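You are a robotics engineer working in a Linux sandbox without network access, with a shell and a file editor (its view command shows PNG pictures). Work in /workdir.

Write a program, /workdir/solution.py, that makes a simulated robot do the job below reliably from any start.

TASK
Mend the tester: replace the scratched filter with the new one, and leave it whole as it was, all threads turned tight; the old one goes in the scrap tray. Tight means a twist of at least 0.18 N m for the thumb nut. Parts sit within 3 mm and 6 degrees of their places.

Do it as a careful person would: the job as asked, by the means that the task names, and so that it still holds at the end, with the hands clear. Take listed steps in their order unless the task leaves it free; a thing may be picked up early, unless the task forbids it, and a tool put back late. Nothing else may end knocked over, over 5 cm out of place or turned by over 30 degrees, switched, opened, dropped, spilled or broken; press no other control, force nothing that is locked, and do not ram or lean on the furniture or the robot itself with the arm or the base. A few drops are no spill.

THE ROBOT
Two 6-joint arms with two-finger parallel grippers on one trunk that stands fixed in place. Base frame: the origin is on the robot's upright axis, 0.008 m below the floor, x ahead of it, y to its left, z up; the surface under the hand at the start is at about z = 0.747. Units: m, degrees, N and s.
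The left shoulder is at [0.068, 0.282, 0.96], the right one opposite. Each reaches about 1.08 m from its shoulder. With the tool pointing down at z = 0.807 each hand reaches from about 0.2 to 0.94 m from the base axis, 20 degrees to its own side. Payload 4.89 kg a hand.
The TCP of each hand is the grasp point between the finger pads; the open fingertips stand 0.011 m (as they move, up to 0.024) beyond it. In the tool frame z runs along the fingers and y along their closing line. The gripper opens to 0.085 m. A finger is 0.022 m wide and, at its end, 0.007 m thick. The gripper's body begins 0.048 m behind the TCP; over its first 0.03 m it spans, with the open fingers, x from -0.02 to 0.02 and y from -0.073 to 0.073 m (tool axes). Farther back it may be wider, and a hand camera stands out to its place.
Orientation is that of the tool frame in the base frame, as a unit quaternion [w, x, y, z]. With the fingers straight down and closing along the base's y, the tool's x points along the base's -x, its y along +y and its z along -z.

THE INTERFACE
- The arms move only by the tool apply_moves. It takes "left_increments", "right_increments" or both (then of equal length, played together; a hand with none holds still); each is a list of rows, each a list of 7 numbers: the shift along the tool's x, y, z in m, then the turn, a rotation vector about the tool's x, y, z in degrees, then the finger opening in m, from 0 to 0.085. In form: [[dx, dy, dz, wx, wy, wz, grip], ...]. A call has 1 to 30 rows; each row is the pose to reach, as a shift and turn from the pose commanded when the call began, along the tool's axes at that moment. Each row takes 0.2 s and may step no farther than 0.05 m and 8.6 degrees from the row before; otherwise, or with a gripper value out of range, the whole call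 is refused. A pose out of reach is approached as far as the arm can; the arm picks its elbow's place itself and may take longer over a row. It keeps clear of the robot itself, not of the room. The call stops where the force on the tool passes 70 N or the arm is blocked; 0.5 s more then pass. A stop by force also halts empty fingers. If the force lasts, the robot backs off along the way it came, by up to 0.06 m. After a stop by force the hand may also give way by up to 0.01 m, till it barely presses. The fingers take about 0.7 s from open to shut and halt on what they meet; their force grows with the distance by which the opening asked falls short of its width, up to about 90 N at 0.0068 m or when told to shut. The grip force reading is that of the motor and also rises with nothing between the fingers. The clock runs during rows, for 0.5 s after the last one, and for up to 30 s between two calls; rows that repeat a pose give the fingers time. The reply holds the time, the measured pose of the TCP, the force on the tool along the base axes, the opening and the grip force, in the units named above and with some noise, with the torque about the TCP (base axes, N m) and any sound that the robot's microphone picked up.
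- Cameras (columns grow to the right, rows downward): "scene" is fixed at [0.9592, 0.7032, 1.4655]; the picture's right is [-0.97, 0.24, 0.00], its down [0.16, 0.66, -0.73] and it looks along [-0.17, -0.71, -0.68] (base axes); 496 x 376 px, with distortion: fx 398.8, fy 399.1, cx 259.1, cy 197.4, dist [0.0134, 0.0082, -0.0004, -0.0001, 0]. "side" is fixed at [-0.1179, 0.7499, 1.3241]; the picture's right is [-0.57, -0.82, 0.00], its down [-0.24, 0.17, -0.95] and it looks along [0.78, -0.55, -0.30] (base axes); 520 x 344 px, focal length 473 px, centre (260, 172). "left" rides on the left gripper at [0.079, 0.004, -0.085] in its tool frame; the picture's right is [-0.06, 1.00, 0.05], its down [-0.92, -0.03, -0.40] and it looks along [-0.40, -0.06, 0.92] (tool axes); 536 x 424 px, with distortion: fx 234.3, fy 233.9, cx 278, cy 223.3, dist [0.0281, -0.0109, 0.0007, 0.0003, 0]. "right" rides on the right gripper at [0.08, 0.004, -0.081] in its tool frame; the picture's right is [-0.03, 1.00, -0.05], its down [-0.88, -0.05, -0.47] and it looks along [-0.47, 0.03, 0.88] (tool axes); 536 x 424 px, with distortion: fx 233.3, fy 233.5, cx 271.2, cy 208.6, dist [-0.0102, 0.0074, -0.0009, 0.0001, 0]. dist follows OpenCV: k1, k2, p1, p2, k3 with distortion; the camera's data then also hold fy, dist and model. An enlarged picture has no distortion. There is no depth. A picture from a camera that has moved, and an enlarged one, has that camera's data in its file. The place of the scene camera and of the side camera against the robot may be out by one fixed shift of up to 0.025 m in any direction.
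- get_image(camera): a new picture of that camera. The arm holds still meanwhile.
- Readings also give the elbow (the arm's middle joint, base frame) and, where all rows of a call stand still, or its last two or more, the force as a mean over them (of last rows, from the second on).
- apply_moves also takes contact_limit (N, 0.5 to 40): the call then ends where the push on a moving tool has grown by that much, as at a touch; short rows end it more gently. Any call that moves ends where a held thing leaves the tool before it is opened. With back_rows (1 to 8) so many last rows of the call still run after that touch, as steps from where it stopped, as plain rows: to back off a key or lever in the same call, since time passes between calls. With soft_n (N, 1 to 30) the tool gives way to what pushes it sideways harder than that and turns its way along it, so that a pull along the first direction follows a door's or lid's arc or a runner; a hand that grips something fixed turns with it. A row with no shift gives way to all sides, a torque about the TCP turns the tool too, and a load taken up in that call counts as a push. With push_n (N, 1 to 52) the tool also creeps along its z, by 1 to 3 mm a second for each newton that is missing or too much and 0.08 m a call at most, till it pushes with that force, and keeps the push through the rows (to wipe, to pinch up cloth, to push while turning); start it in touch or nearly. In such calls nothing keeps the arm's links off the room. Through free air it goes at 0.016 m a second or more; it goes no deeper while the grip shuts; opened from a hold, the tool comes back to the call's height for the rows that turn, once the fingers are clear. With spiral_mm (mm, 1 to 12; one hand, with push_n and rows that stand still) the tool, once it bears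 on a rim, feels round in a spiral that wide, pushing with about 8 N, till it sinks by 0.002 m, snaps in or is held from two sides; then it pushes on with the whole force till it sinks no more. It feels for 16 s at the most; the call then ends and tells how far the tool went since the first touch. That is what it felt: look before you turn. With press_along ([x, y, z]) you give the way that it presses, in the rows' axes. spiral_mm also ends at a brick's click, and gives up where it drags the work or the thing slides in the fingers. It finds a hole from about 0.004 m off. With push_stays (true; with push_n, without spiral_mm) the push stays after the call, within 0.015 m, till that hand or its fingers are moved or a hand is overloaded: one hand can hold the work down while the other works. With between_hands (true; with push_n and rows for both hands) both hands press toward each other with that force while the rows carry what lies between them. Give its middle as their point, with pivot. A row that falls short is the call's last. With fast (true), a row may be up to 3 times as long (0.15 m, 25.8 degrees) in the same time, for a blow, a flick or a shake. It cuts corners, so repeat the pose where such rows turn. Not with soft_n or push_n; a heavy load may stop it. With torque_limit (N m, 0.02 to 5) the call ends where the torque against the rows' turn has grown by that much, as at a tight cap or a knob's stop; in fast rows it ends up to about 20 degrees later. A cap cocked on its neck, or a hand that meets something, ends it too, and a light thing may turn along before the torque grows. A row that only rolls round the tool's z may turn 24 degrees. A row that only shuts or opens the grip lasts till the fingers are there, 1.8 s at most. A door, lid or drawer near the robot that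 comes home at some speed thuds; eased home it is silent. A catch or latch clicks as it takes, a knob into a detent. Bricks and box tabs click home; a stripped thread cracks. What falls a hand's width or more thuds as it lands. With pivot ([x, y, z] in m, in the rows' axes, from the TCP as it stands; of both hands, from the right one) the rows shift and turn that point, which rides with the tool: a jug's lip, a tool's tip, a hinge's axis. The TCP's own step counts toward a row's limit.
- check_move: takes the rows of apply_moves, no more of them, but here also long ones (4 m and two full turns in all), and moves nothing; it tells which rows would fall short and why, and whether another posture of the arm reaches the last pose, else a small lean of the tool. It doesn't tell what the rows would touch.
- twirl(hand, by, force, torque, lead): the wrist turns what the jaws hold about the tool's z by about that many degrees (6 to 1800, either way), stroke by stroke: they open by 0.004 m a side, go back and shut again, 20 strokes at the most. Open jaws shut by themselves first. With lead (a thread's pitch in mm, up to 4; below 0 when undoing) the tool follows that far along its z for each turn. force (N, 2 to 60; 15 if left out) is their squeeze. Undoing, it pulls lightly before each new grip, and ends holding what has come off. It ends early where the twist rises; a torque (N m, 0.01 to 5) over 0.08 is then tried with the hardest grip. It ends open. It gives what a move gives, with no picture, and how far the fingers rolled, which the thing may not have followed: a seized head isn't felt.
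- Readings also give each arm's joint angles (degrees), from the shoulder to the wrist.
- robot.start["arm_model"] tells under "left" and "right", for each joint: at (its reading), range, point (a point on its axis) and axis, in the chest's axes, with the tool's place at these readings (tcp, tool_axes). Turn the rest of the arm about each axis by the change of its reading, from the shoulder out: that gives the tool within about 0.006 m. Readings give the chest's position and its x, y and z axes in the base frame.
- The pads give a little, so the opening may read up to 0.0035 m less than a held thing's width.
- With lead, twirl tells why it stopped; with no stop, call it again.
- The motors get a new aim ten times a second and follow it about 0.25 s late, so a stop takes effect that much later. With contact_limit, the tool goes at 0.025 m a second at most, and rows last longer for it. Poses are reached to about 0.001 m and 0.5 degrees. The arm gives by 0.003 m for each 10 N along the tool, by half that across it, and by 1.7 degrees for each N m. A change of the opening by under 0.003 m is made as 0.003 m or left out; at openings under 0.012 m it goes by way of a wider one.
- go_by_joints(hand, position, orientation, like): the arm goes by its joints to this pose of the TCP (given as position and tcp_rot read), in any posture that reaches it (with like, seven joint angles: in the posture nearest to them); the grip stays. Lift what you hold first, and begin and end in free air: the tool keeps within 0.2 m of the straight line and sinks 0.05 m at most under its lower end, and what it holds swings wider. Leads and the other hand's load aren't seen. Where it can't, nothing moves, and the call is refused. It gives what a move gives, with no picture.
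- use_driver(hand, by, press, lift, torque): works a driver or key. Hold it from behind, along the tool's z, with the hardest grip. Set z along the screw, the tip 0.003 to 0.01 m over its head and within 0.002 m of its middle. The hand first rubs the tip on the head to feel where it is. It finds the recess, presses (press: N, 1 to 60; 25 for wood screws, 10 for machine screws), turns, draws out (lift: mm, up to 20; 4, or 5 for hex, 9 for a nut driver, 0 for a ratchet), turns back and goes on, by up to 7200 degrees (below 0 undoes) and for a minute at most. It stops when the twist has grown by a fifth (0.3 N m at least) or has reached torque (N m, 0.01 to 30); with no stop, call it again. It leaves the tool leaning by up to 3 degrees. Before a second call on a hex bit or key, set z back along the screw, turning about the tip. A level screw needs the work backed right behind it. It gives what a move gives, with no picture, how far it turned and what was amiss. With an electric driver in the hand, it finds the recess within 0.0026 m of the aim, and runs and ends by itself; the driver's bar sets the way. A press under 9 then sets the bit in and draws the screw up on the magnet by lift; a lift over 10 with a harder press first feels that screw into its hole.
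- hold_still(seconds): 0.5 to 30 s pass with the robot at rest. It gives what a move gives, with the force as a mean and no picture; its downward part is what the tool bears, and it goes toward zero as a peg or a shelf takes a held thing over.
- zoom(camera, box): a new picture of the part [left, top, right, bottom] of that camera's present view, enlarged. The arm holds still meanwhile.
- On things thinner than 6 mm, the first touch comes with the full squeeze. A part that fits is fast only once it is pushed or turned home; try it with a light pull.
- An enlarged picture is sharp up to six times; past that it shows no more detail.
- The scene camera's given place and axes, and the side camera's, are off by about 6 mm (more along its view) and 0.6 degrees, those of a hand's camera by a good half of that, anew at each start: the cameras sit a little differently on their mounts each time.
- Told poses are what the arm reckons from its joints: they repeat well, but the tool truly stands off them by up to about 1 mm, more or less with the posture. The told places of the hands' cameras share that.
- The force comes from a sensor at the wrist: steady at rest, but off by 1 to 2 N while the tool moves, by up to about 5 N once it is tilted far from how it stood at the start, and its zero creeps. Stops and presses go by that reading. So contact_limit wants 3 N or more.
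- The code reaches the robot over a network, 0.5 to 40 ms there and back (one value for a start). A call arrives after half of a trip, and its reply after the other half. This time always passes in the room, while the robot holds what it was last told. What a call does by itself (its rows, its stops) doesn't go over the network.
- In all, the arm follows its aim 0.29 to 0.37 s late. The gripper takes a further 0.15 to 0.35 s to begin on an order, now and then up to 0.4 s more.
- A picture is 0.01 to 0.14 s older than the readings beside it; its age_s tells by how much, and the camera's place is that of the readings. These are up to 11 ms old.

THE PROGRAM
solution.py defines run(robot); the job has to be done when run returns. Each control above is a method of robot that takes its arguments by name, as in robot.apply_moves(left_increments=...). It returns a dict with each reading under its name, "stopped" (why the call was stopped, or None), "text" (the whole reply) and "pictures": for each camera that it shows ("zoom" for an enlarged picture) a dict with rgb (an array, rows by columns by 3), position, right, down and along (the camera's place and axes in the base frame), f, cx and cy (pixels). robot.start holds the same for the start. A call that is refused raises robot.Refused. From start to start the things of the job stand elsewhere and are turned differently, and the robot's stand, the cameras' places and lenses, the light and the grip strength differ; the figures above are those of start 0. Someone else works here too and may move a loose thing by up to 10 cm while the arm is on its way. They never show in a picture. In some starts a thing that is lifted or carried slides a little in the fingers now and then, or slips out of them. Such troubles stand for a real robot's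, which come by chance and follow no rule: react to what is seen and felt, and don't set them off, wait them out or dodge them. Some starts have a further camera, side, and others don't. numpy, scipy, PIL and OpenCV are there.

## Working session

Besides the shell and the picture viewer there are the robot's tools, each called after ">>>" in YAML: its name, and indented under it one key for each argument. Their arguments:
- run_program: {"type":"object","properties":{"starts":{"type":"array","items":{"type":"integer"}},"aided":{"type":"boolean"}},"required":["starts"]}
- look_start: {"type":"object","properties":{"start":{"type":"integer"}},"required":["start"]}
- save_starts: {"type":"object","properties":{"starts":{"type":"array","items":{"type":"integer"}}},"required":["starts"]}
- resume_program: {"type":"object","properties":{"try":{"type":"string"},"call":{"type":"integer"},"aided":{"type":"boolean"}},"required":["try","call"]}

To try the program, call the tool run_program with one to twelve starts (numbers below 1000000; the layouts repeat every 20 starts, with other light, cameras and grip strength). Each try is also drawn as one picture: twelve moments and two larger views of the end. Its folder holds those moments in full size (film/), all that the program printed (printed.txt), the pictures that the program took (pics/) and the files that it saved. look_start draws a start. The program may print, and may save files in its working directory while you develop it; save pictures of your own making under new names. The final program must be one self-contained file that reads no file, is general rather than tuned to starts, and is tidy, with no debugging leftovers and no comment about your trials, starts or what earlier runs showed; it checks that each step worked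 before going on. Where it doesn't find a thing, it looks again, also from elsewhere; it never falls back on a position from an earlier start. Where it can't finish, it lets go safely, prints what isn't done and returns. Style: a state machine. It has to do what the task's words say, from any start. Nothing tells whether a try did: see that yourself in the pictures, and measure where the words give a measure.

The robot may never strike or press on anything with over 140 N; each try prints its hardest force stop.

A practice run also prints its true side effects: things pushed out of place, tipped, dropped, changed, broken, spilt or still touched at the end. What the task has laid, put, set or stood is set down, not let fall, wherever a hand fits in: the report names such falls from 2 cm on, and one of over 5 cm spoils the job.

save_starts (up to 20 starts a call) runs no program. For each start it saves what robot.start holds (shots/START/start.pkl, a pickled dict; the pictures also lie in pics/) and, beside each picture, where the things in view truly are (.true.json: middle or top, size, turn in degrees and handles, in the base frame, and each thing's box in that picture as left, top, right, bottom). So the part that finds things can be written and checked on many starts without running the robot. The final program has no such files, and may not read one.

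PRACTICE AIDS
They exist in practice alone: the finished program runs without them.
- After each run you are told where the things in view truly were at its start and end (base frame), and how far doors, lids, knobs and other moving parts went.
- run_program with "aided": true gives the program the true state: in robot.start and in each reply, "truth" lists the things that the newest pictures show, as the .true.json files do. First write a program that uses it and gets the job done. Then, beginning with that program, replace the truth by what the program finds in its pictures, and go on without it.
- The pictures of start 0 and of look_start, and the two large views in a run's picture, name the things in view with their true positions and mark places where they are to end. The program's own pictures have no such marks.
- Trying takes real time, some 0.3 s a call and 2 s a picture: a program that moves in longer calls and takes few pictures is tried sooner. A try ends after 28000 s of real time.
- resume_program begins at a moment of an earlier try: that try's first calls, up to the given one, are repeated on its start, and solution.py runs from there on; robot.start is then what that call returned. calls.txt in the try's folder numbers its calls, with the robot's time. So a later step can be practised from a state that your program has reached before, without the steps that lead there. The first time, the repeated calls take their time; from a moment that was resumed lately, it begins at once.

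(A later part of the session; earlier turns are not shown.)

```bash
cd /workdir && cat src/c_vision.py src/d_hand.py
```

```text
# ---------------------------------------------------------------- seeing

def ramp(values, low, high):
    return np.clip((values - low) / (high - low), 0, 1)


class View:
    """A picture without distortion, its camera, its edges and its paints."""

    BINS = 12

    def __init__(self, picture, mount=None, near=()):
        self.near = list(near)     # the hand and its load, where they were for this picture
        self.told = Pose(picture["position"], Rotation.from_matrix(
            np.column_stack([picture[axis] for axis in ("right", "down", "along")])).as_matrix())
        self.camera = self.told @ (mount or Pose())
        self.f = float(picture["f"])
        self.centre = np.array([picture["cx"], picture["cy"]]) - 0.5
        rgb = np.ascontiguousarray(picture["rgb"]).astype(np.float32)
        if "dist" in picture:
            ideal = np.array([[self.f, 0, self.centre[0]], [0, self.f, self.centre[1]], [0, 0, 1]])
            real = ideal.copy()
            real[1, 1] = picture["fy"]
            maps = cv2.initUndistortRectifyMap(real, np.array(picture["dist"], float), None, ideal,
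                                               rgb.shape[1::-1], cv2.CV_32FC1)
            rgb = cv2.remap(rgb, *maps, cv2.INTER_LINEAR, borderMode=cv2.BORDER_REPLICATE)
        self.rgb = rgb
        self.size = np.array(rgb.shape[1::-1])
        smooth = cv2.GaussianBlur(np.log(rgb + 25), (0, 0), 0.9)
        self.slopes = [cv2.Sobel(smooth, cv2.CV_32F, *order, scale=1 / 8) for order in ((1, 0), (0, 1))]
        self.faint = max(2.6 * float(np.median(np.linalg.norm(self.slopes[0], axis=2))), 0.012)

    def project(self, points, camera=None):
        camera = camera or self.camera
        seen = (points - camera.p) @ camera.R
        return self.f * seen[..., :2] / np.maximum(seen[..., 2:], 0.01) + self.centre

    def ground(self, pixels, z):
        """Where the pixels' rays meet the level z."""
        rays = lifted((pixels - self.centre) / self.f, 1) @ self.camera.R.T
        return self.camera.p + rays * ((z - self.camera.p[2]) / np.minimum(rays[:, 2:], -0.05))

    def frames(self, pixels, margin=3):
        return np.all((pixels > margin) & (pixels < self.size - 1 - margin), axis=-1)

    def pixels_per_metre(self, point):
        return self.f / max((point - self.camera.p) @ self.camera.R[:, 2], 0.03)

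    def shows(self, points, body, others):
        """Which points of the body are in the picture and not hidden."""
        shown = self.frames(self.project(points))
        for other, skin in [(body, 0.12), *((other, other.skin) for other in others)]:
            if other is not None and shown.any():
                shown[shown] = ~other.shape.hides(other.local(self.camera.p), other.local(points[shown]), skin)
        return shown

    def edges_of(self, body, others):
        """The body's edges that this view can show: points and tangents in the body's frame."""
        rims, tangents, walls = body.shape.rims
        flanks = body.shape.flanks(body.local(self.camera.p))
        points = np.vstack([rims, flanks])
        tangents = np.vstack([tangents, np.tile(UP, (len(flanks), 1))])
        shown = self.shows(body.place(points), body, others)
        feet = body.place(rims + walls)
        wall = np.linalg.norm(self.project(feet) - self.project(body.place(rims)), axis=1)
        shown[:len(rims)] &= ~((wall > 0.01) & (wall < 4) & self.shows(feet, body, []))
        return points[shown], tangents[shown]

    def normals(self, points, tangents):
        along = unit(self.project(points + tangents * 0.1 * MM) - self.project(points))
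        return along[..., ::-1] * [-1, 1]

    def crossings(self, pixels, normals, reach):
        """Edges met along each normal: their offsets, and their weights (zero where there is none)."""
        steps = np.arange(-reach - 1, reach + 2)
        at = (pixels[:, None] + normals[:, None] * steps[:, None]).astype(np.float32)
        du, dv = (cv2.remap(slope, at[..., 0], at[..., 1], cv2.INTER_LINEAR) for slope in self.slopes)
        nu, nv = normals[:, 0, None, None], normals[:, 1, None, None]
        across, along = np.linalg.norm(du * nu + dv * nv, axis=2), np.linalg.norm(du * nv - dv * nu, axis=2)
        before, here, after = across[:, :-2], across[:, 1:-1], across[:, 2:]
        peak = (here > before) & (here >= after) & (here > self.faint) & (here > 1.7 * along[:, 1:-1])
        offsets = steps[1:-1] + np.clip(0.5 * (before - after) / np.minimum(before - 2 * here + after, -1e-9), -0.5, 0.5)
        return offsets, peak * here / (here + 3 * self.faint)

    @cached_property
    def edge_maps(self):
        """Edge strength from 0 to 1, for each direction of the normal."""
        du, dv = self.slopes
        uu, uv, vv = (du * du).sum(2), (du * dv).sum(2), (dv * dv).sum(2)
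        strength = np.maximum(np.sqrt(np.hypot(uu - vv, 2 * uv)) - self.faint, 0)
        strength *= (strength / np.maximum(cv2.dilate(strength, np.ones((3, 3))), 1e-6)) ** 6
        angle = 0.5 * np.arctan2(2 * uv, uu - vv)
        return [(strength / (strength + 2 * self.faint) * np.cos(angle - np.pi * k / self.BINS) ** 16).astype(np.float32)
                for k in range(self.BINS)]

    def near_edges(self, slop):
        """The edge maps, widened so that they forgive a miss of so many pixels."""
        disc = cv2.getStructuringElement(cv2.MORPH_ELLIPSE, (2 * int(round(slop)) + 1,) * 2)
        return np.array([cv2.GaussianBlur(cv2.dilate(edges, disc), (0, 0), max(slop / 2, 0.5)) for edges in self.edge_maps])

    @cached_property
    def paints(self):
        """For each paint, how much each pixel looks like it, from 0 to 1."""
        red, green, blue = np.moveaxis(np.log(cv2.GaussianBlur(self.rgb, (0, 0), 1.2) + 8), 2, 0)
        warm, cool = red - green, blue - green
        light = (red + green + blue) / 3
        light = light - np.percentile(light, 75)
        grey = ramp(np.abs(warm), 0.32, 0.2) * ramp(np.abs(cool + 0.05), 0.5, 0.3)
        return {"green": ramp(warm, 0.02, -0.12) * ramp(cool, -0.02, -0.12),
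                "blue": ramp(blue - red, 0.2, 0.4) * ramp(cool, 0.0, 0.12),
                "red": ramp(warm, 0.42, 0.65),
                "brass": ramp(cool, -0.2, -0.5) * ramp(warm, -0.2, -0.05) * ramp(warm, 0.75, 0.55),
                "black": ramp(light, -0.1, -0.6) * ramp(np.abs(warm), 0.5, 0.3),
                "white": grey * ramp(light, -0.8, -0.2),
                "metal": 0.6 + 0.4 * grey}

    def lookup(self, image, pixels, *layer):
        u, v = np.moveaxis(np.clip(np.rint(pixels), 0, self.size - 1).astype(int), -1, 0)
        return image[(*layer, v, u)] * self.frames(pixels, 0)


@dataclass
class Match:
    """How well a body fits the pictures."""
    body: Body
    edges: float = 0.0     # share of its visible edges that the pictures show
    paint: float = 0.0     # share of its visible faces that have the right colour
    seen: float = 0.0      # share of its edges that nothing else hides

    @property
    def score(self):
        return self.edges * (0.5 + 0.5 * self.paint) * min(1.0, 0.4 + self.seen)

    @property
    def good(self):
        return self.edges > 0.42 and self.paint > 0.5 and self.seen > 0.2


def judge(body, views, others):
    hits, colours, free = [], [], 0
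    for view in views:
        blocking = others + view.near
        points, tangents = view.edges_of(body, blocking)
        rims = body.shape.rims[0]
        free = max(free, len(points) / max((~body.shape.hides(body.local(view.camera.p), rims, 0.12)).sum(), 1))
        if len(points):
            world = body.place(points)
            offsets, weights = view.crossings(view.project(world), view.normals(world, tangents @ body.pose.R.T), 3)
            within = 0.8 + body.shape.rough * MM * view.pixels_per_metre(body.middle)
            hits.append(((weights > 0) & (np.abs(offsets) < within)).any(1))
        faces, paints = body.shape.faces
        shown = view.shows(body.place(faces), body, blocking)
        colours += [view.lookup(view.paints[paint], view.project(body.place(faces[shown & (paints == paint)])))
                    for paint in set(paints[shown])]
    if not hits or not colours:
        return Match(body)
    return Match(body, float(np.concatenate(hits).mean()), float(np.concatenate(colours).mean()), min(float(free), 1.0))


def fit(build, spread, views, others, capture=1.5 * MM):
    """Fit a model to the edges in the pictures.

    build(x) gives the bodies and a correction of the cameras for the parameters x, which are
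    expected within spread of zero. Returns the best x.
    """
    axes = np.diag(spread)[np.flatnonzero(spread)]
    x = np.zeros(len(axes))
    for width in (capture, capture / 2, capture / 4, 0.0, 0.0):
        bodies, mount = build(x @ axes)
        nudged = [build(x @ axes + 1e-3 * axis) for axis in axes]
        rows = []
        for view in views:
            for i, body in enumerate(bodies):
                points, tangents = view.edges_of(body, bodies[:i] + bodies[i + 1:] + others + view.near)
                if not len(points):
                    continue
                pixels = view.project(body.place(points), view.camera @ mount)
                normals = view.normals(body.place(points), tangents @ body.pose.R.T)
                sigma = max(max(width, body.shape.rough * MM) * view.pixels_per_metre(body.middle), 0.9)
                slope = [((view.project(b[i].place(points), view.camera @ m) - pixels) * normals).sum(1) for b, m in nudged]
                rows.append((np.array(slope).T * 1e3, *view.crossings(pixels, normals, int(3 * sigma) + 2), sigma))
        step = np.zeros(len(x))
        for _ in range(6):
            normal, pull = np.eye(len(x)), -x
            for slope, offsets, weights, sigma in rows:
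                odds = weights * np.exp(-0.5 * ((offsets - (slope @ step)[:, None]) / sigma) ** 2)
                total = odds.sum(1)
                aim = (odds * offsets).sum(1) / np.maximum(total, 1e-12)
                weight = total / (total + 0.3) / (2 * sigma) ** 2
                normal = normal + slope.T @ (slope * weight[:, None])
                pull = pull + slope.T @ (aim * weight)
            step = np.linalg.solve(normal, pull)
        x = x + step
    return x @ axes


def nudge(body, x):
    """The body shifted by x[:3] and turned about its middle by x[3:6]."""
    R, middle = turn(x[3:6]), body.middle
    return body.at(Pose(middle + x[:3] + R @ (body.pose.p - middle), R @ body.pose.R))


def refine(body, views, others, spread, capture=1.5 * MM):
    x = fit(lambda x: ([nudge(body, x)], Pose()), spread, views, others, capture)
    return judge(nudge(body, x), views, others)


def rate(bodies, views, shifts, yaws, slop, others=None, keep=4):
    """The likeliest placements of the bodies, shifted and turned as one about the first one's origin.

    With others given, the bodies are taken to be near where they are thought to be, and all that the
    views show of them there counts; else only what is seen from straight above.
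    """
    origin = bodies[0].pose.p
    turns = np.array([turn(UP * yaw) for yaw in yaws])
    shift_of, turn_of = (grid.ravel() for grid in np.meshgrid(np.arange(len(shifts)), np.arange(len(yaws))))

    def placed(points, chosen):
        return ((points - origin) @ turns.transpose(0, 2, 1))[turn_of[chosen]] + (origin + shifts[shift_of[chosen]])[:, None]

    def thinned(count, *arrays):
        arrays = [np.concatenate(array) for array in arrays]
        picks = np.unique(np.linspace(0, len(arrays[0]) - 1, count).astype(int)) if len(arrays[0]) else []
        return [array[picks] for array in arrays]

    def samples(view):
        eye = view.camera.p if others is not None else origin + 5 * UP
        parts = []
        for body in bodies:
            flanks = body.shape.flanks(body.local(eye))
            edges = body.place(np.vstack([body.shape.rims[0], flanks]))
            tangents = np.vstack([body.shape.rims[1], np.tile(UP, (len(flanks), 1))]) @ body.pose.R.T
            faces, paints = body.place(body.shape.faces[0]), body.shape.faces[1]
            blocking = bodies + (others + view.near if others is not None else [])
            e, f = (~np.any([b.shape.hides(b.local(eye), b.local(p), b.skin) for b in blocking], axis=0) for p in (edges, faces))
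            parts.append((edges[e], tangents[e], faces[f], paints[f]))
        edges, tangents, faces, paints = zip(*parts)
        return thinned(110, edges, tangents) + thinned(24, faces, paints)

    sampled = [(view, *samples(view)) for view in views]
    sampled = [entry for entry in sampled if len(entry[1]) and len(entry[3])]
    colour = np.zeros(len(shift_of))
    for chunk in np.array_split(np.arange(len(colour)), 1 + len(colour) // 20000):
        for view, _, _, faces, paints in sampled:
            for paint in set(paints):
                colour[chunk] += view.lookup(view.paints[paint], view.project(placed(faces[paints == paint], chunk))).sum(1) / len(paints)
    chosen = np.argsort(-colour)[:30000]
    score = 0.5 * colour[chosen]
    for view, edges, tangents, _, _ in sampled:
        maps = view.near_edges(slop * view.pixels_per_metre(origin + shifts.mean(0)))
        for chunk in np.array_split(np.arange(len(chosen)), 1 + len(chosen) // 4000):
            pixels = view.project(placed(edges, chosen[chunk]))
            along = view.project(placed(edges + tangents * MM, chosen[chunk])) - pixels
            layer = np.rint(np.arctan2(along[..., 0], -along[..., 1]) / np.pi * View.BINS).astype(int) % View.BINS
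            score[chunk] += view.lookup(maps, pixels, layer).mean(1)
    found = []
    while len(found) < keep and score.max() > 0:
        best = chosen[np.argmax(score)]
        R = turns[turn_of[best]]
        found.append(Pose(origin + shifts[shift_of[best]] - R @ origin, R))
        close = np.linalg.norm(shifts[shift_of[chosen]] - shifts[shift_of[best]], axis=1) < 5 * slop
        score[close & (np.abs(wrap(np.array(yaws)[turn_of[chosen]] - yaws[turn_of[best]])) < 15)] = 0
    return found


def disc(radius, step, heights=(0.0,)):
    """A grid of level shifts within a radius, at each of the heights."""
    ticks = np.arange(-int(radius / step), int(radius / step) + 1) * step
    grid = np.array([(x, y) for x in ticks for y in ticks if np.hypot(x, y) <= radius])
    return np.vstack([lifted(grid, z) for z in heights])


class Hand(Arm):
    """An arm with its camera and the part that it holds."""

    def __init__(self, link, side):
        super().__init__(link, side)
        self.mount, self.calibrated = Pose(), False     # how the camera truly sits, against its told place
        self.load, self.hold = None, None               # the held part, and its pose in the tool's frame
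        self.first_view = self.view(link.readings["pictures"][side])
        self.bracket = self.pose.inverse() @ self.first_view.told
        self.home = Pose([0.40, self.sign * 0.39, 1.08], FINGERS_DOWN)

    def view(self, picture):
        return View(picture, self.mount, [Body("hand", hand_shape(round(self.width / MM), False), self.pose, skin=-2)])

    def look(self, points=None):
        """A new picture: the whole view, or the part of it that frames the points."""
        if self.load:
            self.load.pose = self.pose @ self.hold
        if points is not None:
            size = self.first_view.size
            pixels = np.clip(self.first_view.project(points, self.pose @ self.bracket @ self.mount), 0, size)
            low, high = pixels.min(0) - 14, pixels.max(0) + 14
            share = max(((high - low) / size).max(), 0.2)
            if share < 0.85:
                corner = np.clip((low + high - size * share) / 2, 0, size * (1 - share))
                box = [int(edge) for edge in np.r_[corner, corner + size * share]]
                return self.view(self.link.call("zoom", camera=self.side, box=box)["pictures"]["zoom"])
        return self.view(self.link.call("get_image", camera=self.side)["pictures"][self.side])

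    def bodies(self, pose):
        """The hand and its load as they would stand at this pose."""
        hand = Body("hand", hand_shape(round(self.width / MM)), pose)
        return [hand, self.load.at(pose @ self.hold)] if self.load else [hand]
```

```bash
cd /workdir && cat src/e_bench.py src/f_plan.py
```

```text
# ---------------------------------------------------------------- the bench

@dataclass(eq=False)
class Part(Body):
    """A part of the tester; its measures are in mm."""
    seat: tuple = ()       # its place on the base
    tips: tuple = ()       # heights over its foot at which the fingertips may take it, the best first
    mounted: bool = True

    @property
    def width(self):
        solid = self.shape.solids[0]
        return 2 * (solid.b or solid.a) * self.mm

    def holds(self, pitch):
        """Its poses in the tool's frame, for a hand that leans by so many degrees about the closing line."""
        for tips in self.tips:
            for roll in (0,) if self.shape.round else (0, 180):
                R = hand_axes(roll) @ turn([0, pitch, 0])
                height = tips * self.mm + 11 * MM * abs(np.sin(np.radians(pitch)))
                yield Pose(UP * height - R[:, 2] * fingertip(self.width), R).inverse()


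class Bench:
    """Where everything is, as far as the robot knows."""

    def __init__(self, board):
        def pair(name, shape, z, tips):
            return [Part(name, shape, Pose(), seat=(x, 0, z), tips=tips) for x in (-STUD, STUD)]

        self.board = board
        self.base = Body("tester base", BASE, board.pose)
        self.tray = Body("scrap tray", TRAY, board.pose)
        self.nuts = pair("thumb nut", NUT, NUT_SEAT, (2.5,))
        self.tubes = pair("spacer tube", TUBE, TUBE_SEAT, (21.0,))
        self.bridge = Part("eyepiece bridge", BRIDGE, Pose(), seat=(0, 0, BRIDGE_SEAT), tips=(-5.0, 1.5))
        self.stage = Part("stage plate", STAGE, Pose(), seat=(0, 0, STAGE_SEAT), tips=(-5.0, 1.5))
        self.old = Part("scratched filter", OLD_FILTER, Pose(), seat=(0, 0, POCKET_FLOOR), tips=(3.0, 5.2))
        self.new = replace(self.old, name="new filter", shape=NEW_FILTER, pose=board.pose, mounted=False)
        self.stack = [*self.nuts, self.bridge, *self.tubes, self.stage]     # in the order in which they come off
        self.parts = [*self.stack, self.old, self.new]
        self.lost, self.scrap = [self.new, self.tray], []
        self.set_tester(board.pose, board.scale)

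    @property
    def floor(self):
        return self.base.pose.p[2]

    def height(self, mm):
        """The level that lies so many of the kit's mm over the mat."""
        return self.floor + mm * self.base.mm

    def tester(self):
        return [self.base] + [part for part in self.parts if part.mounted]

    def loose(self):
        return [thing for thing in [self.tray, *self.parts] if thing not in self.tester() + self.lost + self.scrap]

    def things(self, *but):
        return [thing for thing in self.tester() + self.loose() if thing not in but]

    def seat(self, part):
        return self.base.pose @ Pose(np.array(part.seat) * self.base.mm)

    def set_tester(self, pose, scale):
        """Set the tester's pose and the kit's size, with the mounted parts right on their seats."""
        self.base.pose = pose
        for thing in [self.base, *self.parts]:
            thing.scale = scale
        for part in self.tester()[1:]:
            part.pose = self.seat(part)

    def move_tester(self, motion):
        for thing in self.tester():
            thing.pose = motion @ thing.pose

    def fit_tester(self, views, capture, size=0.0, camera=0.0):
        """Fit the tester's place to the views and, as far as asked, its level and size and the camera's mount."""
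        bodies, origin = self.tester(), self.base.pose.p

        def build(x):
            R = turn(UP * x[3])
            return ([replace(body, pose=Pose(origin + x[:3] + R @ (body.pose.p - origin) * (1 + x[4]), R @ body.pose.R),
                             scale=body.scale * (1 + x[4])) for body in bodies], Pose(x[5:8], turn(x[8:])))

        spread = np.r_[2 * capture, 2 * capture, size * 6 * MM, 3.0, size * 0.03, [camera * 4 * MM] * 3, [camera * 0.4] * 3]
        moved, mount = build(fit(build, spread, views, self.things(*bodies), capture))
        for body, fitted in zip(bodies, moved):
            body.pose, body.scale = fitted.pose, fitted.scale
        return mount

    def tester_match(self, views):
        """How well the tester, as it is thought to stand, fits the views."""
        matches = [judge(body, views, self.things(body)) for body in self.tester() if not body.shape.round]
        return sum(match.edges * match.seen for match in matches) / max(sum(match.seen for match in matches), 0.2)

    def seek_tester(self, views, shifts, size=0.0):
        """Look for the tester at these shifts from where it is thought to be."""
        start, scale, found = self.base.pose, self.base.scale, []
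        for motion in rate(self.tester(), views, shifts, np.arange(-90, 90, 5), 5 * MM):
            self.set_tester(motion @ start, scale)
            self.fit_tester(views, 6 * MM, size)
            found.append((self.tester_match(views), self.base.pose, self.base.scale))
        score, pose, scale = max(found + [(0.3, start, scale)], key=lambda entry: entry[0])
        note("seek_tester", [(round(f[0], 2), f[1].p.round(3)) for f in found])
        self.set_tester(pose, scale)
        return score > 0.3

    def settle(self, thing, views, capture):
        """The best fit of a resting thing near where it is thought to be."""
        spread = [2 * capture, 2 * capture, 0, 0, 0, 0 if thing.shape.round and thing.pose.tilt < 1 else 5.0]
        return refine(thing, views, [other for other in self.things() if other.pose is not thing.pose], spread, capture)

    def seek(self, thing, views, centre, radius):
        """Look for a lost thing within a radius; returns whether it was found."""
        others, matches = self.things(), []
        body = thing.at(level([*centre[:2], self.floor], thing.pose.yaw))
        yaws = [0] if thing.shape.round else np.arange(-90, 90, 5)
        slop = (2.5 if thing.shape.round else 5) * MM
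        for motion in rate([body], views, disc(radius, 1.3 * slop), yaws, slop, keep=6):
            match = self.settle(body.at(motion @ body.pose), views, 1.5 * slop)
            if min(other.distance(match.body.middle) for other in others) > 6 * MM:
                matches.append(match)
        note("seek", thing.name, [(m.body.pose.p.round(3), round(m.edges, 2), round(m.paint, 2), round(float(m.seen), 2)) for m in matches])
        matches = [match for match in matches if match.good]
        if matches:
            thing.pose = max(matches, key=lambda match: match.score).body.pose
            self.lost.remove(thing)
        return bool(matches)

    def track(self, view, but=None):
        """Check the loose things that the view should show, and look for those that have gone."""
        for thing in self.loose():
            if thing is but or view.pixels_per_metre(thing.middle) < 600:
                continue
            match = self.settle(thing, [view], 2 * MM)
            note("track", thing.name, ((match.body.pose.p - thing.pose.p) * 1e3).round(1), round(match.edges, 2), round(match.paint, 2), round(match.seen, 2))
            if match.seen > 0.7 and (match.edges < 0.3 or match.paint < 0.4):
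                self.lost.append(thing)
            elif match.seen > 0.5 and match.good and view.pixels_per_metre(thing.middle) > 1100:
                thing.pose = match.body.pose
        for thing in list(self.lost):
            self.seek(thing, [view], thing.pose.p, 0.14)

    def obstacles(self, *but):
        """All that the hand must keep off: the things, the table, and the leaflet that leans behind the board."""
        board = self.board.pose
        away = board @ level((0, 0, 0), 0 if board.R[:, 1] @ board.p > 0 else 180)
        foot = np.array([0, MAT_WIDTH + 8, -BOARD_THICKNESS]) * self.board.mm
        return [*self.things(*but), self.board, Body("table", TABLE, board, self.board.scale),
                Body("leaflet", LEAFLET, away @ Pose(foot, turn([-30, 0, 0])))]


def find_board(views):
    """The green work board; its rails tell which way round it lies."""
    mat = Body("work board", MAT, level([0.75, 0.0, 0.752]), 0.96)
    matches = []
    for motion in rate([mat], views, disc(0.45, 0.02), np.arange(-180, 0, 4), 0.014, keep=2):
        for flip in (0, 180):
            def build(x, pose=motion @ mat.pose @ level((0, 0, 0), flip)):
                return [Body(mat.name, BOARD, level(pose.p + x[:3], pose.yaw + x[3]), mat.scale + x[4])], Pose()

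            board = build(fit(build, [0.02, 0.02, 6 * MM, 3.0, 0.03], views, [], 0.016))[0][0]
            matches.append(judge(board, views, []))
    note("boards", [(m.body.pose.p.round(3), round(m.body.pose.yaw), round(m.edges, 2), round(m.paint, 2)) for m in matches])
    return max(matches, key=lambda match: match.score, default=Match(mat))


# ---------------------------------------------------------------- planning

GAP = 4 * MM          # between an open finger and the part
SQUEEZE = 4 * MM      # by which the opening asked falls short of the part's width


class Goal(Enum):
    BENCH = auto()
    TRAY = auto()
    SEAT = auto()


@dataclass
class Plan:
    """One transfer: the hand, its hold on the part, its pose to pick it up, and where the part goes."""
    hand: Hand
    hold: Pose
    pick: Pose
    goal: Goal
    target: Pose


def gaps(mover, obstacles):
    """The distances from a body to each solid of the obstacles."""
    hull, found = mover.place(mover.shape.hull), []
    for obstacle in obstacles:
        points = obstacle.local(hull)
        for solid in obstacle.shape.solids:
            gap = solid.distance(points).min() * obstacle.mm
            if gap < 0.03 and solid.a < 100:
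                gap = min(gap, mover.distance(obstacle.place(solid.hull)).min())
            found.append(gap)
    return np.array(found)


class Planner:
    """Finds hand poses, parking places and paths that keep clear of things."""

    def __init__(self, bench):
        self.bench = bench

    def headroom(self, pose, on_tester):
        """How far a part has to rise from this pose to be free."""
        return self.bench.height(STUD_TOP) + 6 * MM - pose.p[2] if on_tester else 0.03

    def stance(self, hand, part, pose, hold, on_tester, play=0.0):
        """The roomiest hand pose that holds the part at this pose, or None; it may be let go so much higher."""
        obstacles = self.bench.obstacles(part)
        shape = hand_shape(round((part.width + 2 * GAP) / MM))
        options = []
        for twin in range(0, 360, 15) if part.shape.round else (0,):
            tool = pose @ level((0, 0, 0), twin) @ hold.inverse()
            if hand.reaches(tool) and hand.reaches(tool.raised(self.headroom(pose, on_tester)), spare=0.0):
                options.append((0.15 * (hand.posture(tool)[0] / 180) ** 2, tool))
        best, least = None, np.inf
        for cost, tool in sorted(options, key=lambda option: option[0]):
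            room = gaps(Body("hand", shape, tool.raised(play)), obstacles)
            cost += (ramp(room, 0.02, 0.0) ** 2).sum()
            if room.min() > 0 and cost < least:
                best, least = tool, cost
        return best

    def rail_places(self):
        board = self.bench.board
        return [board.pose @ level(np.array([np.mean(RAILS) - out, side - 4, RAIL_HEIGHT]) * board.mm, flip)
                for out in (0, 18) for side in (-50, 50) for flip in (0, 180)]

    def parking(self, part):
        """Free places for a part, the best first: plates on the rails, else on the mat, else before the board."""
        bench, board = self.bench, self.bench.board
        others = bench.things(part)
        if not part.shape.round:
            yield from (pose for pose in self.rail_places() if gaps(part.at(pose), others).min() > 0.012)
        others += [bench.stage.at(pose) for pose in self.rail_places()[::2]]
        others.append(replace(board, shape=Shape(BOARD.solids[1:])))
        half = np.abs(part.shape.hull[:, :2]).max(0) + 8
        front = -1 if board.pose.R[:, 1] @ board.pose.p > 0 else 1
        rows = [(y, 0.0) for y in np.linspace(-1, 1, 15) * (MAT_WIDTH - half[1])]
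        rows.append((front * (MAT_WIDTH + half[1] + 25), -BOARD_THICKNESS))
        spots = board.place([(x, y, z) for x in np.linspace(-1, 1, 45) * (MAT_LENGTH - half[0] - 40) for y, z in rows])
        outline = lifted(part.shape.solids[0].outline(20.0)[0], 6) * part.mm @ board.pose.R.T
        room = np.min([other.distance(spots[:, None] + outline).min(1) for other in others], axis=0)
        cost = (np.linalg.norm(spots - bench.base.pose.p, axis=1) + 0.5 * spots[:, 0] + 5 * np.maximum(0.05 - room, 0)
                + 0.2 * (spots[:, 2] < board.pose.p[2] - 5 * MM) + np.where(room > 0.02, 0, np.inf))
        while cost.min() < np.inf:
            spot = spots[np.argmin(cost)]
            cost[np.linalg.norm(spots - spot, axis=1) < 0.03] = np.inf
            yield Pose(spot, board.pose.R)

    def targets(self, part, goal):
        tray = self.bench.tray
        if goal is Goal.BENCH:
            return self.parking(part)
        return [self.bench.seat(part) if goal is Goal.SEAT else tray.pose.raised(TRAY_FLOOR * tray.mm)]

    def transfers(self, hands, part, start, mounted, goal):
        """The ways to take the part from a pose to the goal in one go, the best first."""
        for pitch in (0, 9, -9, 18, -18, 27, -27):
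            for hand in hands:
                for hold in part.holds(pitch):
                    pick = self.stance(hand, part, start, hold, mounted)
                    for target in self.targets(part, goal) if pick else ():
                        if self.stance(hand, part, target, hold, goal is Goal.SEAT, play=2 * MM):
                            yield Plan(hand, hold, pick, goal, target)
            if part.shape is NUT and (mounted or goal is Goal.SEAT):
                return

    def plan(self, hands, part, goal):
        """A transfer to the goal or, failing that, to a place on the bench from which there is one."""
        for plan in self.transfers(hands, part, part.pose, part.mounted, goal):
            return plan
        for plan in islice(self.transfers(hands, part, part.pose, part.mounted, Goal.BENCH), 40):
            if next(self.transfers(hands, part, plan.target, False, goal), None):
                return plan
        raise Trouble(f"no hand can get at the {part.name}")

    def route(self, hand, goal):
        """The corners of the lowest clear way to the goal: up, across and down."""
        obstacles, start = self.bench.obstacles(hand.load), hand.pose

        def room(pose):
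            return np.min([gaps(body, obstacles) for body in hand.bodies(pose)], axis=0)

        wanted = np.clip(np.minimum(room(start), room(goal)) - 1 * MM, 8 * MM, 18 * MM)
        top = self.bench.floor + 0.3
        for z in [*np.arange(min(start.p[2], goal.p[2]), top, 0.02), top]:
            one, two = (pose if pose.p[2] >= z else hand.within_reach(pose.at_height(z)) for pose in (start, goal))
            if all((room(pose) > wanted).all() for pose in hand.line(one, two, 0.02, 12.0)):
                break
        return [pose for pose in (one, two) if pose is not start and pose is not goal] + [goal]
```

```bash
cd /workdir && cat src/g_job.py
```

```text
# ---------------------------------------------------------------- the job

PITCH = 1.25 * MM
TOUCH = 4.0           # N
TIGHT = 0.3           # N m


class State(Enum):
    SURVEY = auto()
    CHOOSE = auto()
    SEARCH = auto()
    APPROACH = auto()
    GRASP = auto()
    UNSCREW = auto()
    LIFT = auto()
    CARRY = auto()
    SET_DOWN = auto()
    INSERT = auto()
    SCREW = auto()
    RELEASE = auto()
    RECOVER = auto()
    FINISH = auto()
    END = auto()


class Job:
    """The state machine; each state has a method of its name, which returns the next state."""

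    def __init__(self, robot):
        self.link = Link(robot)
        self.hands = [Hand(self.link, side) for side in ("left", "right")]     # the working one first
        self.bench = self.planner = None
        self.part = self.goal = self.plan = None
        self.tries = 0
        self.troubles = 0

    @property
    def hand(self):
        return self.hands[0]

    def run(self, state=State.SURVEY):
        while state is not State.END:
            note("STATE", state.name, self.part and self.part.name, self)
            try:
                state = getattr(self, state.name.lower())()
            except Trouble as trouble:
                print(f"{state.name.lower()}: {trouble}")
                note("TROUBLE", trouble)
                self.troubles += 1
                state = State.END

    # ------------------------------------------------------------ helpers

    def travel(self, goal):
        for corner in self.planner.route(self.hand, goal):
            stopped = self.hand.move(corner, step=0.025 if self.hand.load else 0.035, rest=2 * (corner is goal))
            if stopped:
                raise Trouble(f"stopped on the way: {stopped}")

    def hover(self, pose, height):
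        """Go over the pose, with the fingertips or the load's foot at this level."""
        hand = self.hand
        lowest = min(body.place(body.shape.hull)[:, 2].min() for body in hand.bodies(pose))
        self.travel(hand.within_reach(pose.raised(height - lowest), 1 * MM))

    def look_at(self, *bodies):
        return self.hand.look(np.vstack([body.place(body.shape.hull) for body in bodies]))

    def take_hand(self, hand):
        if hand is not self.hand:
            self.travel(self.hand.home)
            self.hands.reverse()
        if not hand.calibrated:
            self.calibrate()

    def calibrate(self, size=0.0):
        """Learn how the camera sits on the hand, from views all round the tester."""
        hand, bench, views = self.hand, self.bench, []
        above = Pose(bench.base.pose.p, FINGERS_DOWN).at_height(bench.height(STUD_TOP))
        for roll, shift in ((100, (0.01, 0, 0.06)), (0, (-0.08, 0.11, 0.1)), (0, (-0.08, -0.11, 0.1)), (-100, (0.01, 0, 0.06))):
            direction = hand.arm_bearing(above)[0] + roll
            self.travel(hand.within_reach(Pose(level(above.p, direction)(shift), hand_axes(direction)), 8 * MM))
            views.append(self.look_at(*bench.tester()))
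        mount = bench.fit_tester(views, 6 * MM, size, camera=1.0)
        for view in views:
            view.camera = view.camera @ mount
        note("calibrated", hand.side, (mount.p * 1e3).round(1), turn_vector(mount.R).round(2), bench.tester_match(views), bench.base.scale)
        if bench.tester_match(views) < 0.45:
            raise Trouble("the tester is not where it seemed to be")
        hand.mount, hand.calibrated = hand.mount @ mount, True

    def touch_eyepiece(self):
        """Feel how high the tester truly stands, which the camera alone cannot tell."""
        hand, bench = self.hand, self.bench
        direction = hand.arm_bearing(hand.pose)[0]
        rim = bench.bridge.place(UP * BRIDGE.height) - 22.7 * bench.bridge.mm * heading(direction)
        contact = Pose(rim + UP * fingertip(0.0), hand_axes(direction))
        hand.grip(0.0)
        self.travel(contact.raised(0.012))
        if not hand.move(contact.raised(-0.012), step=1 * MM, contact_limit=3.0):
            raise Trouble("the eyepiece was not felt")
        error = UP * (hand.pose.p - contact.p)[2]
        note("touch", error)
        bench.move_tester(Pose(error))
        hand.mount = hand.mount @ Pose(error @ (hand.pose @ hand.bracket).R)
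        hand.move(contact.raised(0.03))

    def check_tester(self):
        """Measure the tester's place from where the hand is; returns the view."""
        bench = self.bench
        view = self.look_at(*bench.tester())
        before = bench.base.pose
        bench.fit_tester([view], 2.5 * MM)
        note("tester", ((bench.base.pose.p - before.p) * 1e3).round(2), round(bench.base.pose.yaw - before.yaw, 2), round(bench.tester_match([view]), 2))
        if bench.tester_match([view]) < 0.4:
            raise Trouble("the tester is not where it was")
        return view

    def measure_hold(self):
        hand, part = self.hand, self.part
        part.pose = hand.pose @ hand.hold
        match = refine(part, [self.look_at(part)], [], [2 * MM] * 3 + [3, 3, 0 if part.shape.round else 3], 3 * MM)
        hold = hand.pose.inverse() @ match.body.pose
        note("hold", part.name, ((hold.p - hand.hold.p) * 1e3).round(2), turn_vector(hold.R @ hand.hold.R.T).round(2), round(match.edges, 2), round(match.paint, 2), round(match.seen, 2))

    def clasp(self):
        self.hand.grip(self.part.width - SQUEEZE)
        if not -3 * MM < self.hand.width - self.part.width < 2 * MM:
            raise Trouble(f"the {self.part.name} is not between the fingers")

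    def unclasp(self):
        self.hand.grip(self.part.width + 2 * GAP)

    def sweep(self, sense):
        """How far the wrist can still roll clockwise (sense 1) or back (-1)."""
        return sense * Arm.ROLL_LIMIT + self.hand.posture(self.hand.aim)[0]

    def caught(self):
        """Whether the thread holds the nut against a light pull."""
        hand = self.hand
        hand.push(-1.8 * MM)
        pull = self.idle - hand.feel()[2]
        note("pull", pull)
        if pull > 2.0:
            hand.push(1.8 * MM)
        return pull > 2.0

    def work_loose(self):
        """Twist and rock the filter out of its pocket, in which it may sit tight."""
        hand = self.hand
        for k in range(6):
            hand.play([[0, 0, -0.5 * MM, 0, 0, 0]] * 3)
        up, across = UP @ hand.aim.R, self.bench.base.pose.R[:, 1] @ hand.aim.R
        middle = hand.hold.p
        rows = []
        for row, phase in enumerate(np.linspace(0, 6 * np.pi, 25)[1:]):
            twist = 8 * np.sin(phase) * up
            rows.append(np.r_[middle - turn(twist) @ middle + 0.15 * MM * (row + 1) * up, twist])
        hand.play(rows)
        note("loose", self.idle - hand.feel()[2], REC.things("tester base"))

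    # ------------------------------------------------------------ states

    def survey(self):
        views = [hand.first_view for hand in self.hands]
        board = find_board(views).body.pose
        views = []
        for hand in self.hands:
            spot = board.p + 0.17 * hand.sign * np.sign(board.R[1, 0]) * board.R[:, 0] + [-0.05, 0, 0.3]
            hand.move(hand.within_reach(Pose(spot, FINGERS_DOWN), 0.02), rest=2)
            views.append(hand.look())
        board = find_board(views)
        bench = self.bench = Bench(board.body)
        self.planner = Planner(bench)
        shifts = disc(0.36, 7 * MM)
        if not board.good or not bench.seek_tester(views, shifts[np.abs(shifts @ bench.board.pose.R[:, 1]) < 0.14], size=1.0):
            raise Trouble("the tester was not found")
        work = [bench.seat(nut).p + 0.05 * UP for nut in bench.nuts] + [bench.board.place([np.mean(RAILS), 0, 50])]
        sights = dict(zip(self.hands, views))
        self.hands.sort(key=lambda hand: -min(hand.slack(Pose(point, FINGERS_DOWN)) for point in work))
        self.hands[1].move(self.hands[1].home)
        self.calibrate(size=1.0)
        self.touch_eyepiece()
        sights[self.hand].camera = sights[self.hand].told @ self.hand.mount
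        board = replace(bench.board, pose=bench.board.pose.at_height(bench.floor), scale=bench.base.scale)
        bench.board = refine(board, views, bench.things(), [0.01, 0.01, 0, 0, 0, 2], 6 * MM).body
        for thing in (bench.tray, bench.new):
            bench.seek(thing, views, bench.board.pose.p, 0.4)
        return State.CHOOSE

    def choose(self):
        bench = self.bench
        if bench.lost:
            return State.SEARCH
        if not bench.scrap:
            steps = [(part, Goal.BENCH) for part in bench.stack if part.mounted] + [(bench.old, Goal.TRAY)]
        else:
            steps = [(part, Goal.SEAT) for part in [bench.new, *reversed(bench.stack)] if not part.mounted]
        if not steps:
            return State.FINISH
        self.part, self.goal = steps[0]
        return State.APPROACH

    def search(self):
        bench = self.bench
        for x in (200, 100, 0, -200):
            self.travel(self.hand.within_reach(Pose(bench.board.place([x, 0, 0]) + [-0.03, 0, 0.26], FINGERS_DOWN), 0.02))
            view = self.hand.look()
            for thing in list(bench.lost):
                bench.seek(thing, [view], bench.board.pose.p, 0.4)
            if not bench.lost:
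                return State.CHOOSE
        raise Trouble("not found")

    def approach(self):
        bench, part = self.bench, self.part
        self.tries += 1
        if self.tries > 5:
            raise Trouble('loop')
        self.take_hand(self.planner.plan(self.hands, part, self.goal).hand)
        plan = self.plan = self.planner.plan(self.hands, part, self.goal)
        planned = part.pose
        self.hand.opening = Arm.OPEN
        self.hover(plan.pick, bench.height(STUD_TOP) + 0.025 if part.mounted else part.place(UP * part.shape.height)[2] + 0.035)
        bench.track(self.hand.look())
        if bench.lost:
            return State.SEARCH
        if part.mounted:
            self.check_tester()
            spread = [0.4 * MM, 0.4 * MM, 3 * MM * (part.shape is NUT), 0, 0, 0 if part.shape.round else 0.5]
            match = refine(part, [self.look_at(part)], bench.things(part), spread)
        else:
            match = bench.settle(part, [self.look_at(part)], 3 * MM)
        note("part", ((match.body.pose.p - part.pose.p) * 1e3).round(2), round(match.edges, 2), round(match.paint, 2), round(match.seen, 2))
        if not match.good:
            raise Trouble(f"the {part.name} is not where it was")
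        part.pose = match.body.pose
        if norm(part.pose.p - planned.p) > 6 * MM or abs(wrap(part.pose.yaw - planned.yaw)) > 5:
            return State.APPROACH
        plan.pick = part.pose @ planned.inverse() @ plan.pick
        return State.GRASP

    def grasp(self):
        hand, part, pick = self.hand, self.part, self.plan.pick
        self.unclasp()
        clear = self.bench.height(STUD_TOP + 3) if part.mounted else part.place(UP * part.shape.height)[2]
        hand.move(hand.within_reach(pick.at_height(clear + fingertip(hand.width) + 4 * MM), 0.0), step=0.015)
        if hand.move(pick, step=5 * MM, contact_limit=TOUCH):
            raise Trouble(f"the fingers met something on the way to the {part.name}")
        self.idle = hand.feel()[2]
        self.clasp()
        hand.load, hand.hold = part, self.plan.hold
        self.measure_hold()
        return State.UNSCREW if part.mounted and part.shape is NUT else State.LIFT

    def unscrew(self):
        hand = self.hand
        for _ in range(20):
            sweep = self.sweep(-1)
            hand.roll(sweep, sweep / 360 * PITCH)
            left = self.bench.height(STUD_TOP) - (hand.pose @ hand.hold).p[2]
            note("left", left, REC.things("thumb nut"), REC.things("tester base"))
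            if left < 8 * MM and not self.caught():
                return State.LIFT
            self.unclasp()
            hand.roll(self.sweep(1))
            self.clasp()
        raise Trouble("the nut does not come off")

    def lift(self):
        hand, part = self.hand, self.part
        if part.mounted and part.seat[2] == POCKET_FLOOR:
            self.work_loose()
        rise = self.planner.headroom(hand.pose @ hand.hold, part.mounted)
        stopped = hand.move(hand.aim.raised(rise), step=5 * MM, contact_limit=7.0)
        if stopped:
            raise Trouble(f"the {part.name} did not come up: {stopped}")
        part.mounted = False
        return State.CARRY

    def carry(self):
        hand, part, plan, bench = self.hand, self.part, self.plan, self.bench
        on_tester = plan.goal is Goal.SEAT
        place = self.planner.stance(hand, part, plan.target, hand.hold, on_tester, play=2 * MM)
        if on_tester and part.shape is NUT:
            place = Pose(place.p, hand_axes(hand.arm_bearing(place)[0] + Arm.ROLL_LIMIT - 3))
        self.hover(place, bench.height(STUD_TOP) + 0.012 if on_tester else plan.target.p[2] + 0.035)
        self.place = place
        bench.track(hand.look(), part)
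        self.measure_hold()
        return State.INSERT if on_tester else State.SET_DOWN

    def set_down(self):
        hand = self.hand
        hand.move(self.place.raised(0.03), step=0.015)
        if hand.move(self.place.raised(4 * MM), step=5 * MM, contact_limit=TOUCH):
            raise Trouble("something is in the way")
        hand.move(self.place.raised(-4 * MM), step=1 * MM, contact_limit=3.0)
        note("down", (hand.pose.p - self.place.p) * 1e3)
        return State.RELEASE

    def insert(self):
        hand, part, bench = self.hand, self.part, self.bench
        if not part.shape.round:
            across = bench.base.pose.R[:, 1]
            self.travel(hand.pose.moved(-0.075 * across * np.sign(across @ hand.pose.p)))
        self.check_tester()
        place = bench.seat(part) @ self.plan.target.inverse() @ self.place
        over = place.raised(self.planner.headroom(bench.seat(part), True) - 2 * MM)
        hand.move(over, step=0.015, rest=2)
        self.look_at(part.at(hand.pose @ hand.hold), part.at(hand.pose.raised(-0.02) @ hand.hold))
        self.idle = hand.feel()[2]
        stopped = hand.move(over.raised(-0.011), step=1 * MM, contact_limit=3.0)
        note("entered", (hand.pose.p - over.p) * 1e3)
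        if part.shape is NUT:
            return State.SCREW
        if stopped or hand.move(place.raised(7 * MM), step=5 * MM, contact_limit=6.0):
            raise Trouble("it does not go on")
        hand.move(place.raised(-3 * MM), step=1 * MM, contact_limit=TOUCH)
        note("down", (hand.pose.p - place.p) * 1e3)
        for k in range(4):
            if (hand.pose.p - place.p)[2] > 0.8 * MM:
                hand.push(1 * MM)
                note("down", (hand.pose.p - place.p) * 1e3)
        hand.move(hand.aim.at_height(hand.pose.p[2]))
        part.mounted = True
        return State.RELEASE

    def screw(self):
        hand, nut, bench = self.hand, self.part, self.bench
        seat = bench.seat(nut)
        twist = lambda: hand.reading("ft_torque")[2]
        zero = twist()
        hand.push(0.7 * MM)
        for _ in range(24):
            nut.pose = seat.at_height((hand.pose @ hand.hold).p[2])
            view = self.look_at(nut)
            match = refine(nut.at(seat.at_height(nut.pose.p[2])), [view], [], [0.1 * MM, 1 * MM, 2 * MM, 0, 0, 0], 2 * MM)
            left = match.body.pose.p[2] - seat.p[2]
            note("left", round(left * 1e3, 2), round(((hand.pose @ hand.hold).p[2] - seat.p[2]) * 1e3, 2), round(match.edges, 2), REC.things("thumb nut"), REC.things("tester base"))
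            free = (left - 1.0 * MM) / PITCH * 360
            sweep = min(self.sweep(1), free if free > 40 else 120)
            if hand.roll(sweep, sweep / 360 * PITCH, step=23.5 if free > 40 else 4.0, torque_limit=0.1):
                break
            if self.sweep(1) < 20:
                self.unclasp()
                hand.roll(self.sweep(-1))
                self.clasp()
        else:
            raise Trouble("the nut does not go on")
        note(REC.things("thumb nut"), REC.things("tester base"))
        self.unclasp()
        hand.roll(self.sweep(1) - Arm.ROLL_LIMIT)
        hand.grip(nut.width - 8 * MM)
        hand.push(6 * MM)
        for _ in range(30):
            hand.roll(2.0)
            note(REC.things("thumb nut"), REC.things("tester base"))
            if twist() - zero > TIGHT:
                break
        hand.roll(-0.5)
        hand.push(-6 * MM)
        nut.mounted = True
        return State.RELEASE

    def release(self):
        hand, part = self.hand, self.part
        part.pose = level((hand.pose @ hand.hold).p, (hand.pose @ hand.hold).yaw).at_height(self.plan.target.p[2])
        self.unclasp()
        hand.load = None
        self.tries = 0
        if self.plan.goal is Goal.TRAY:
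            self.bench.scrap.append(part)
        clear = self.bench.height(STUD_TOP + 3) if part.mounted else part.place(UP * part.shape.height)[2] + 0.015
        hand.move(hand.aim.at_height(clear + fingertip(hand.width) + 0.01), step=0.02)
        return State.CHOOSE

    def finish(self):
        self.travel(self.hand.home)
        return State.END


def run(robot):
    Job(robot).run()
```

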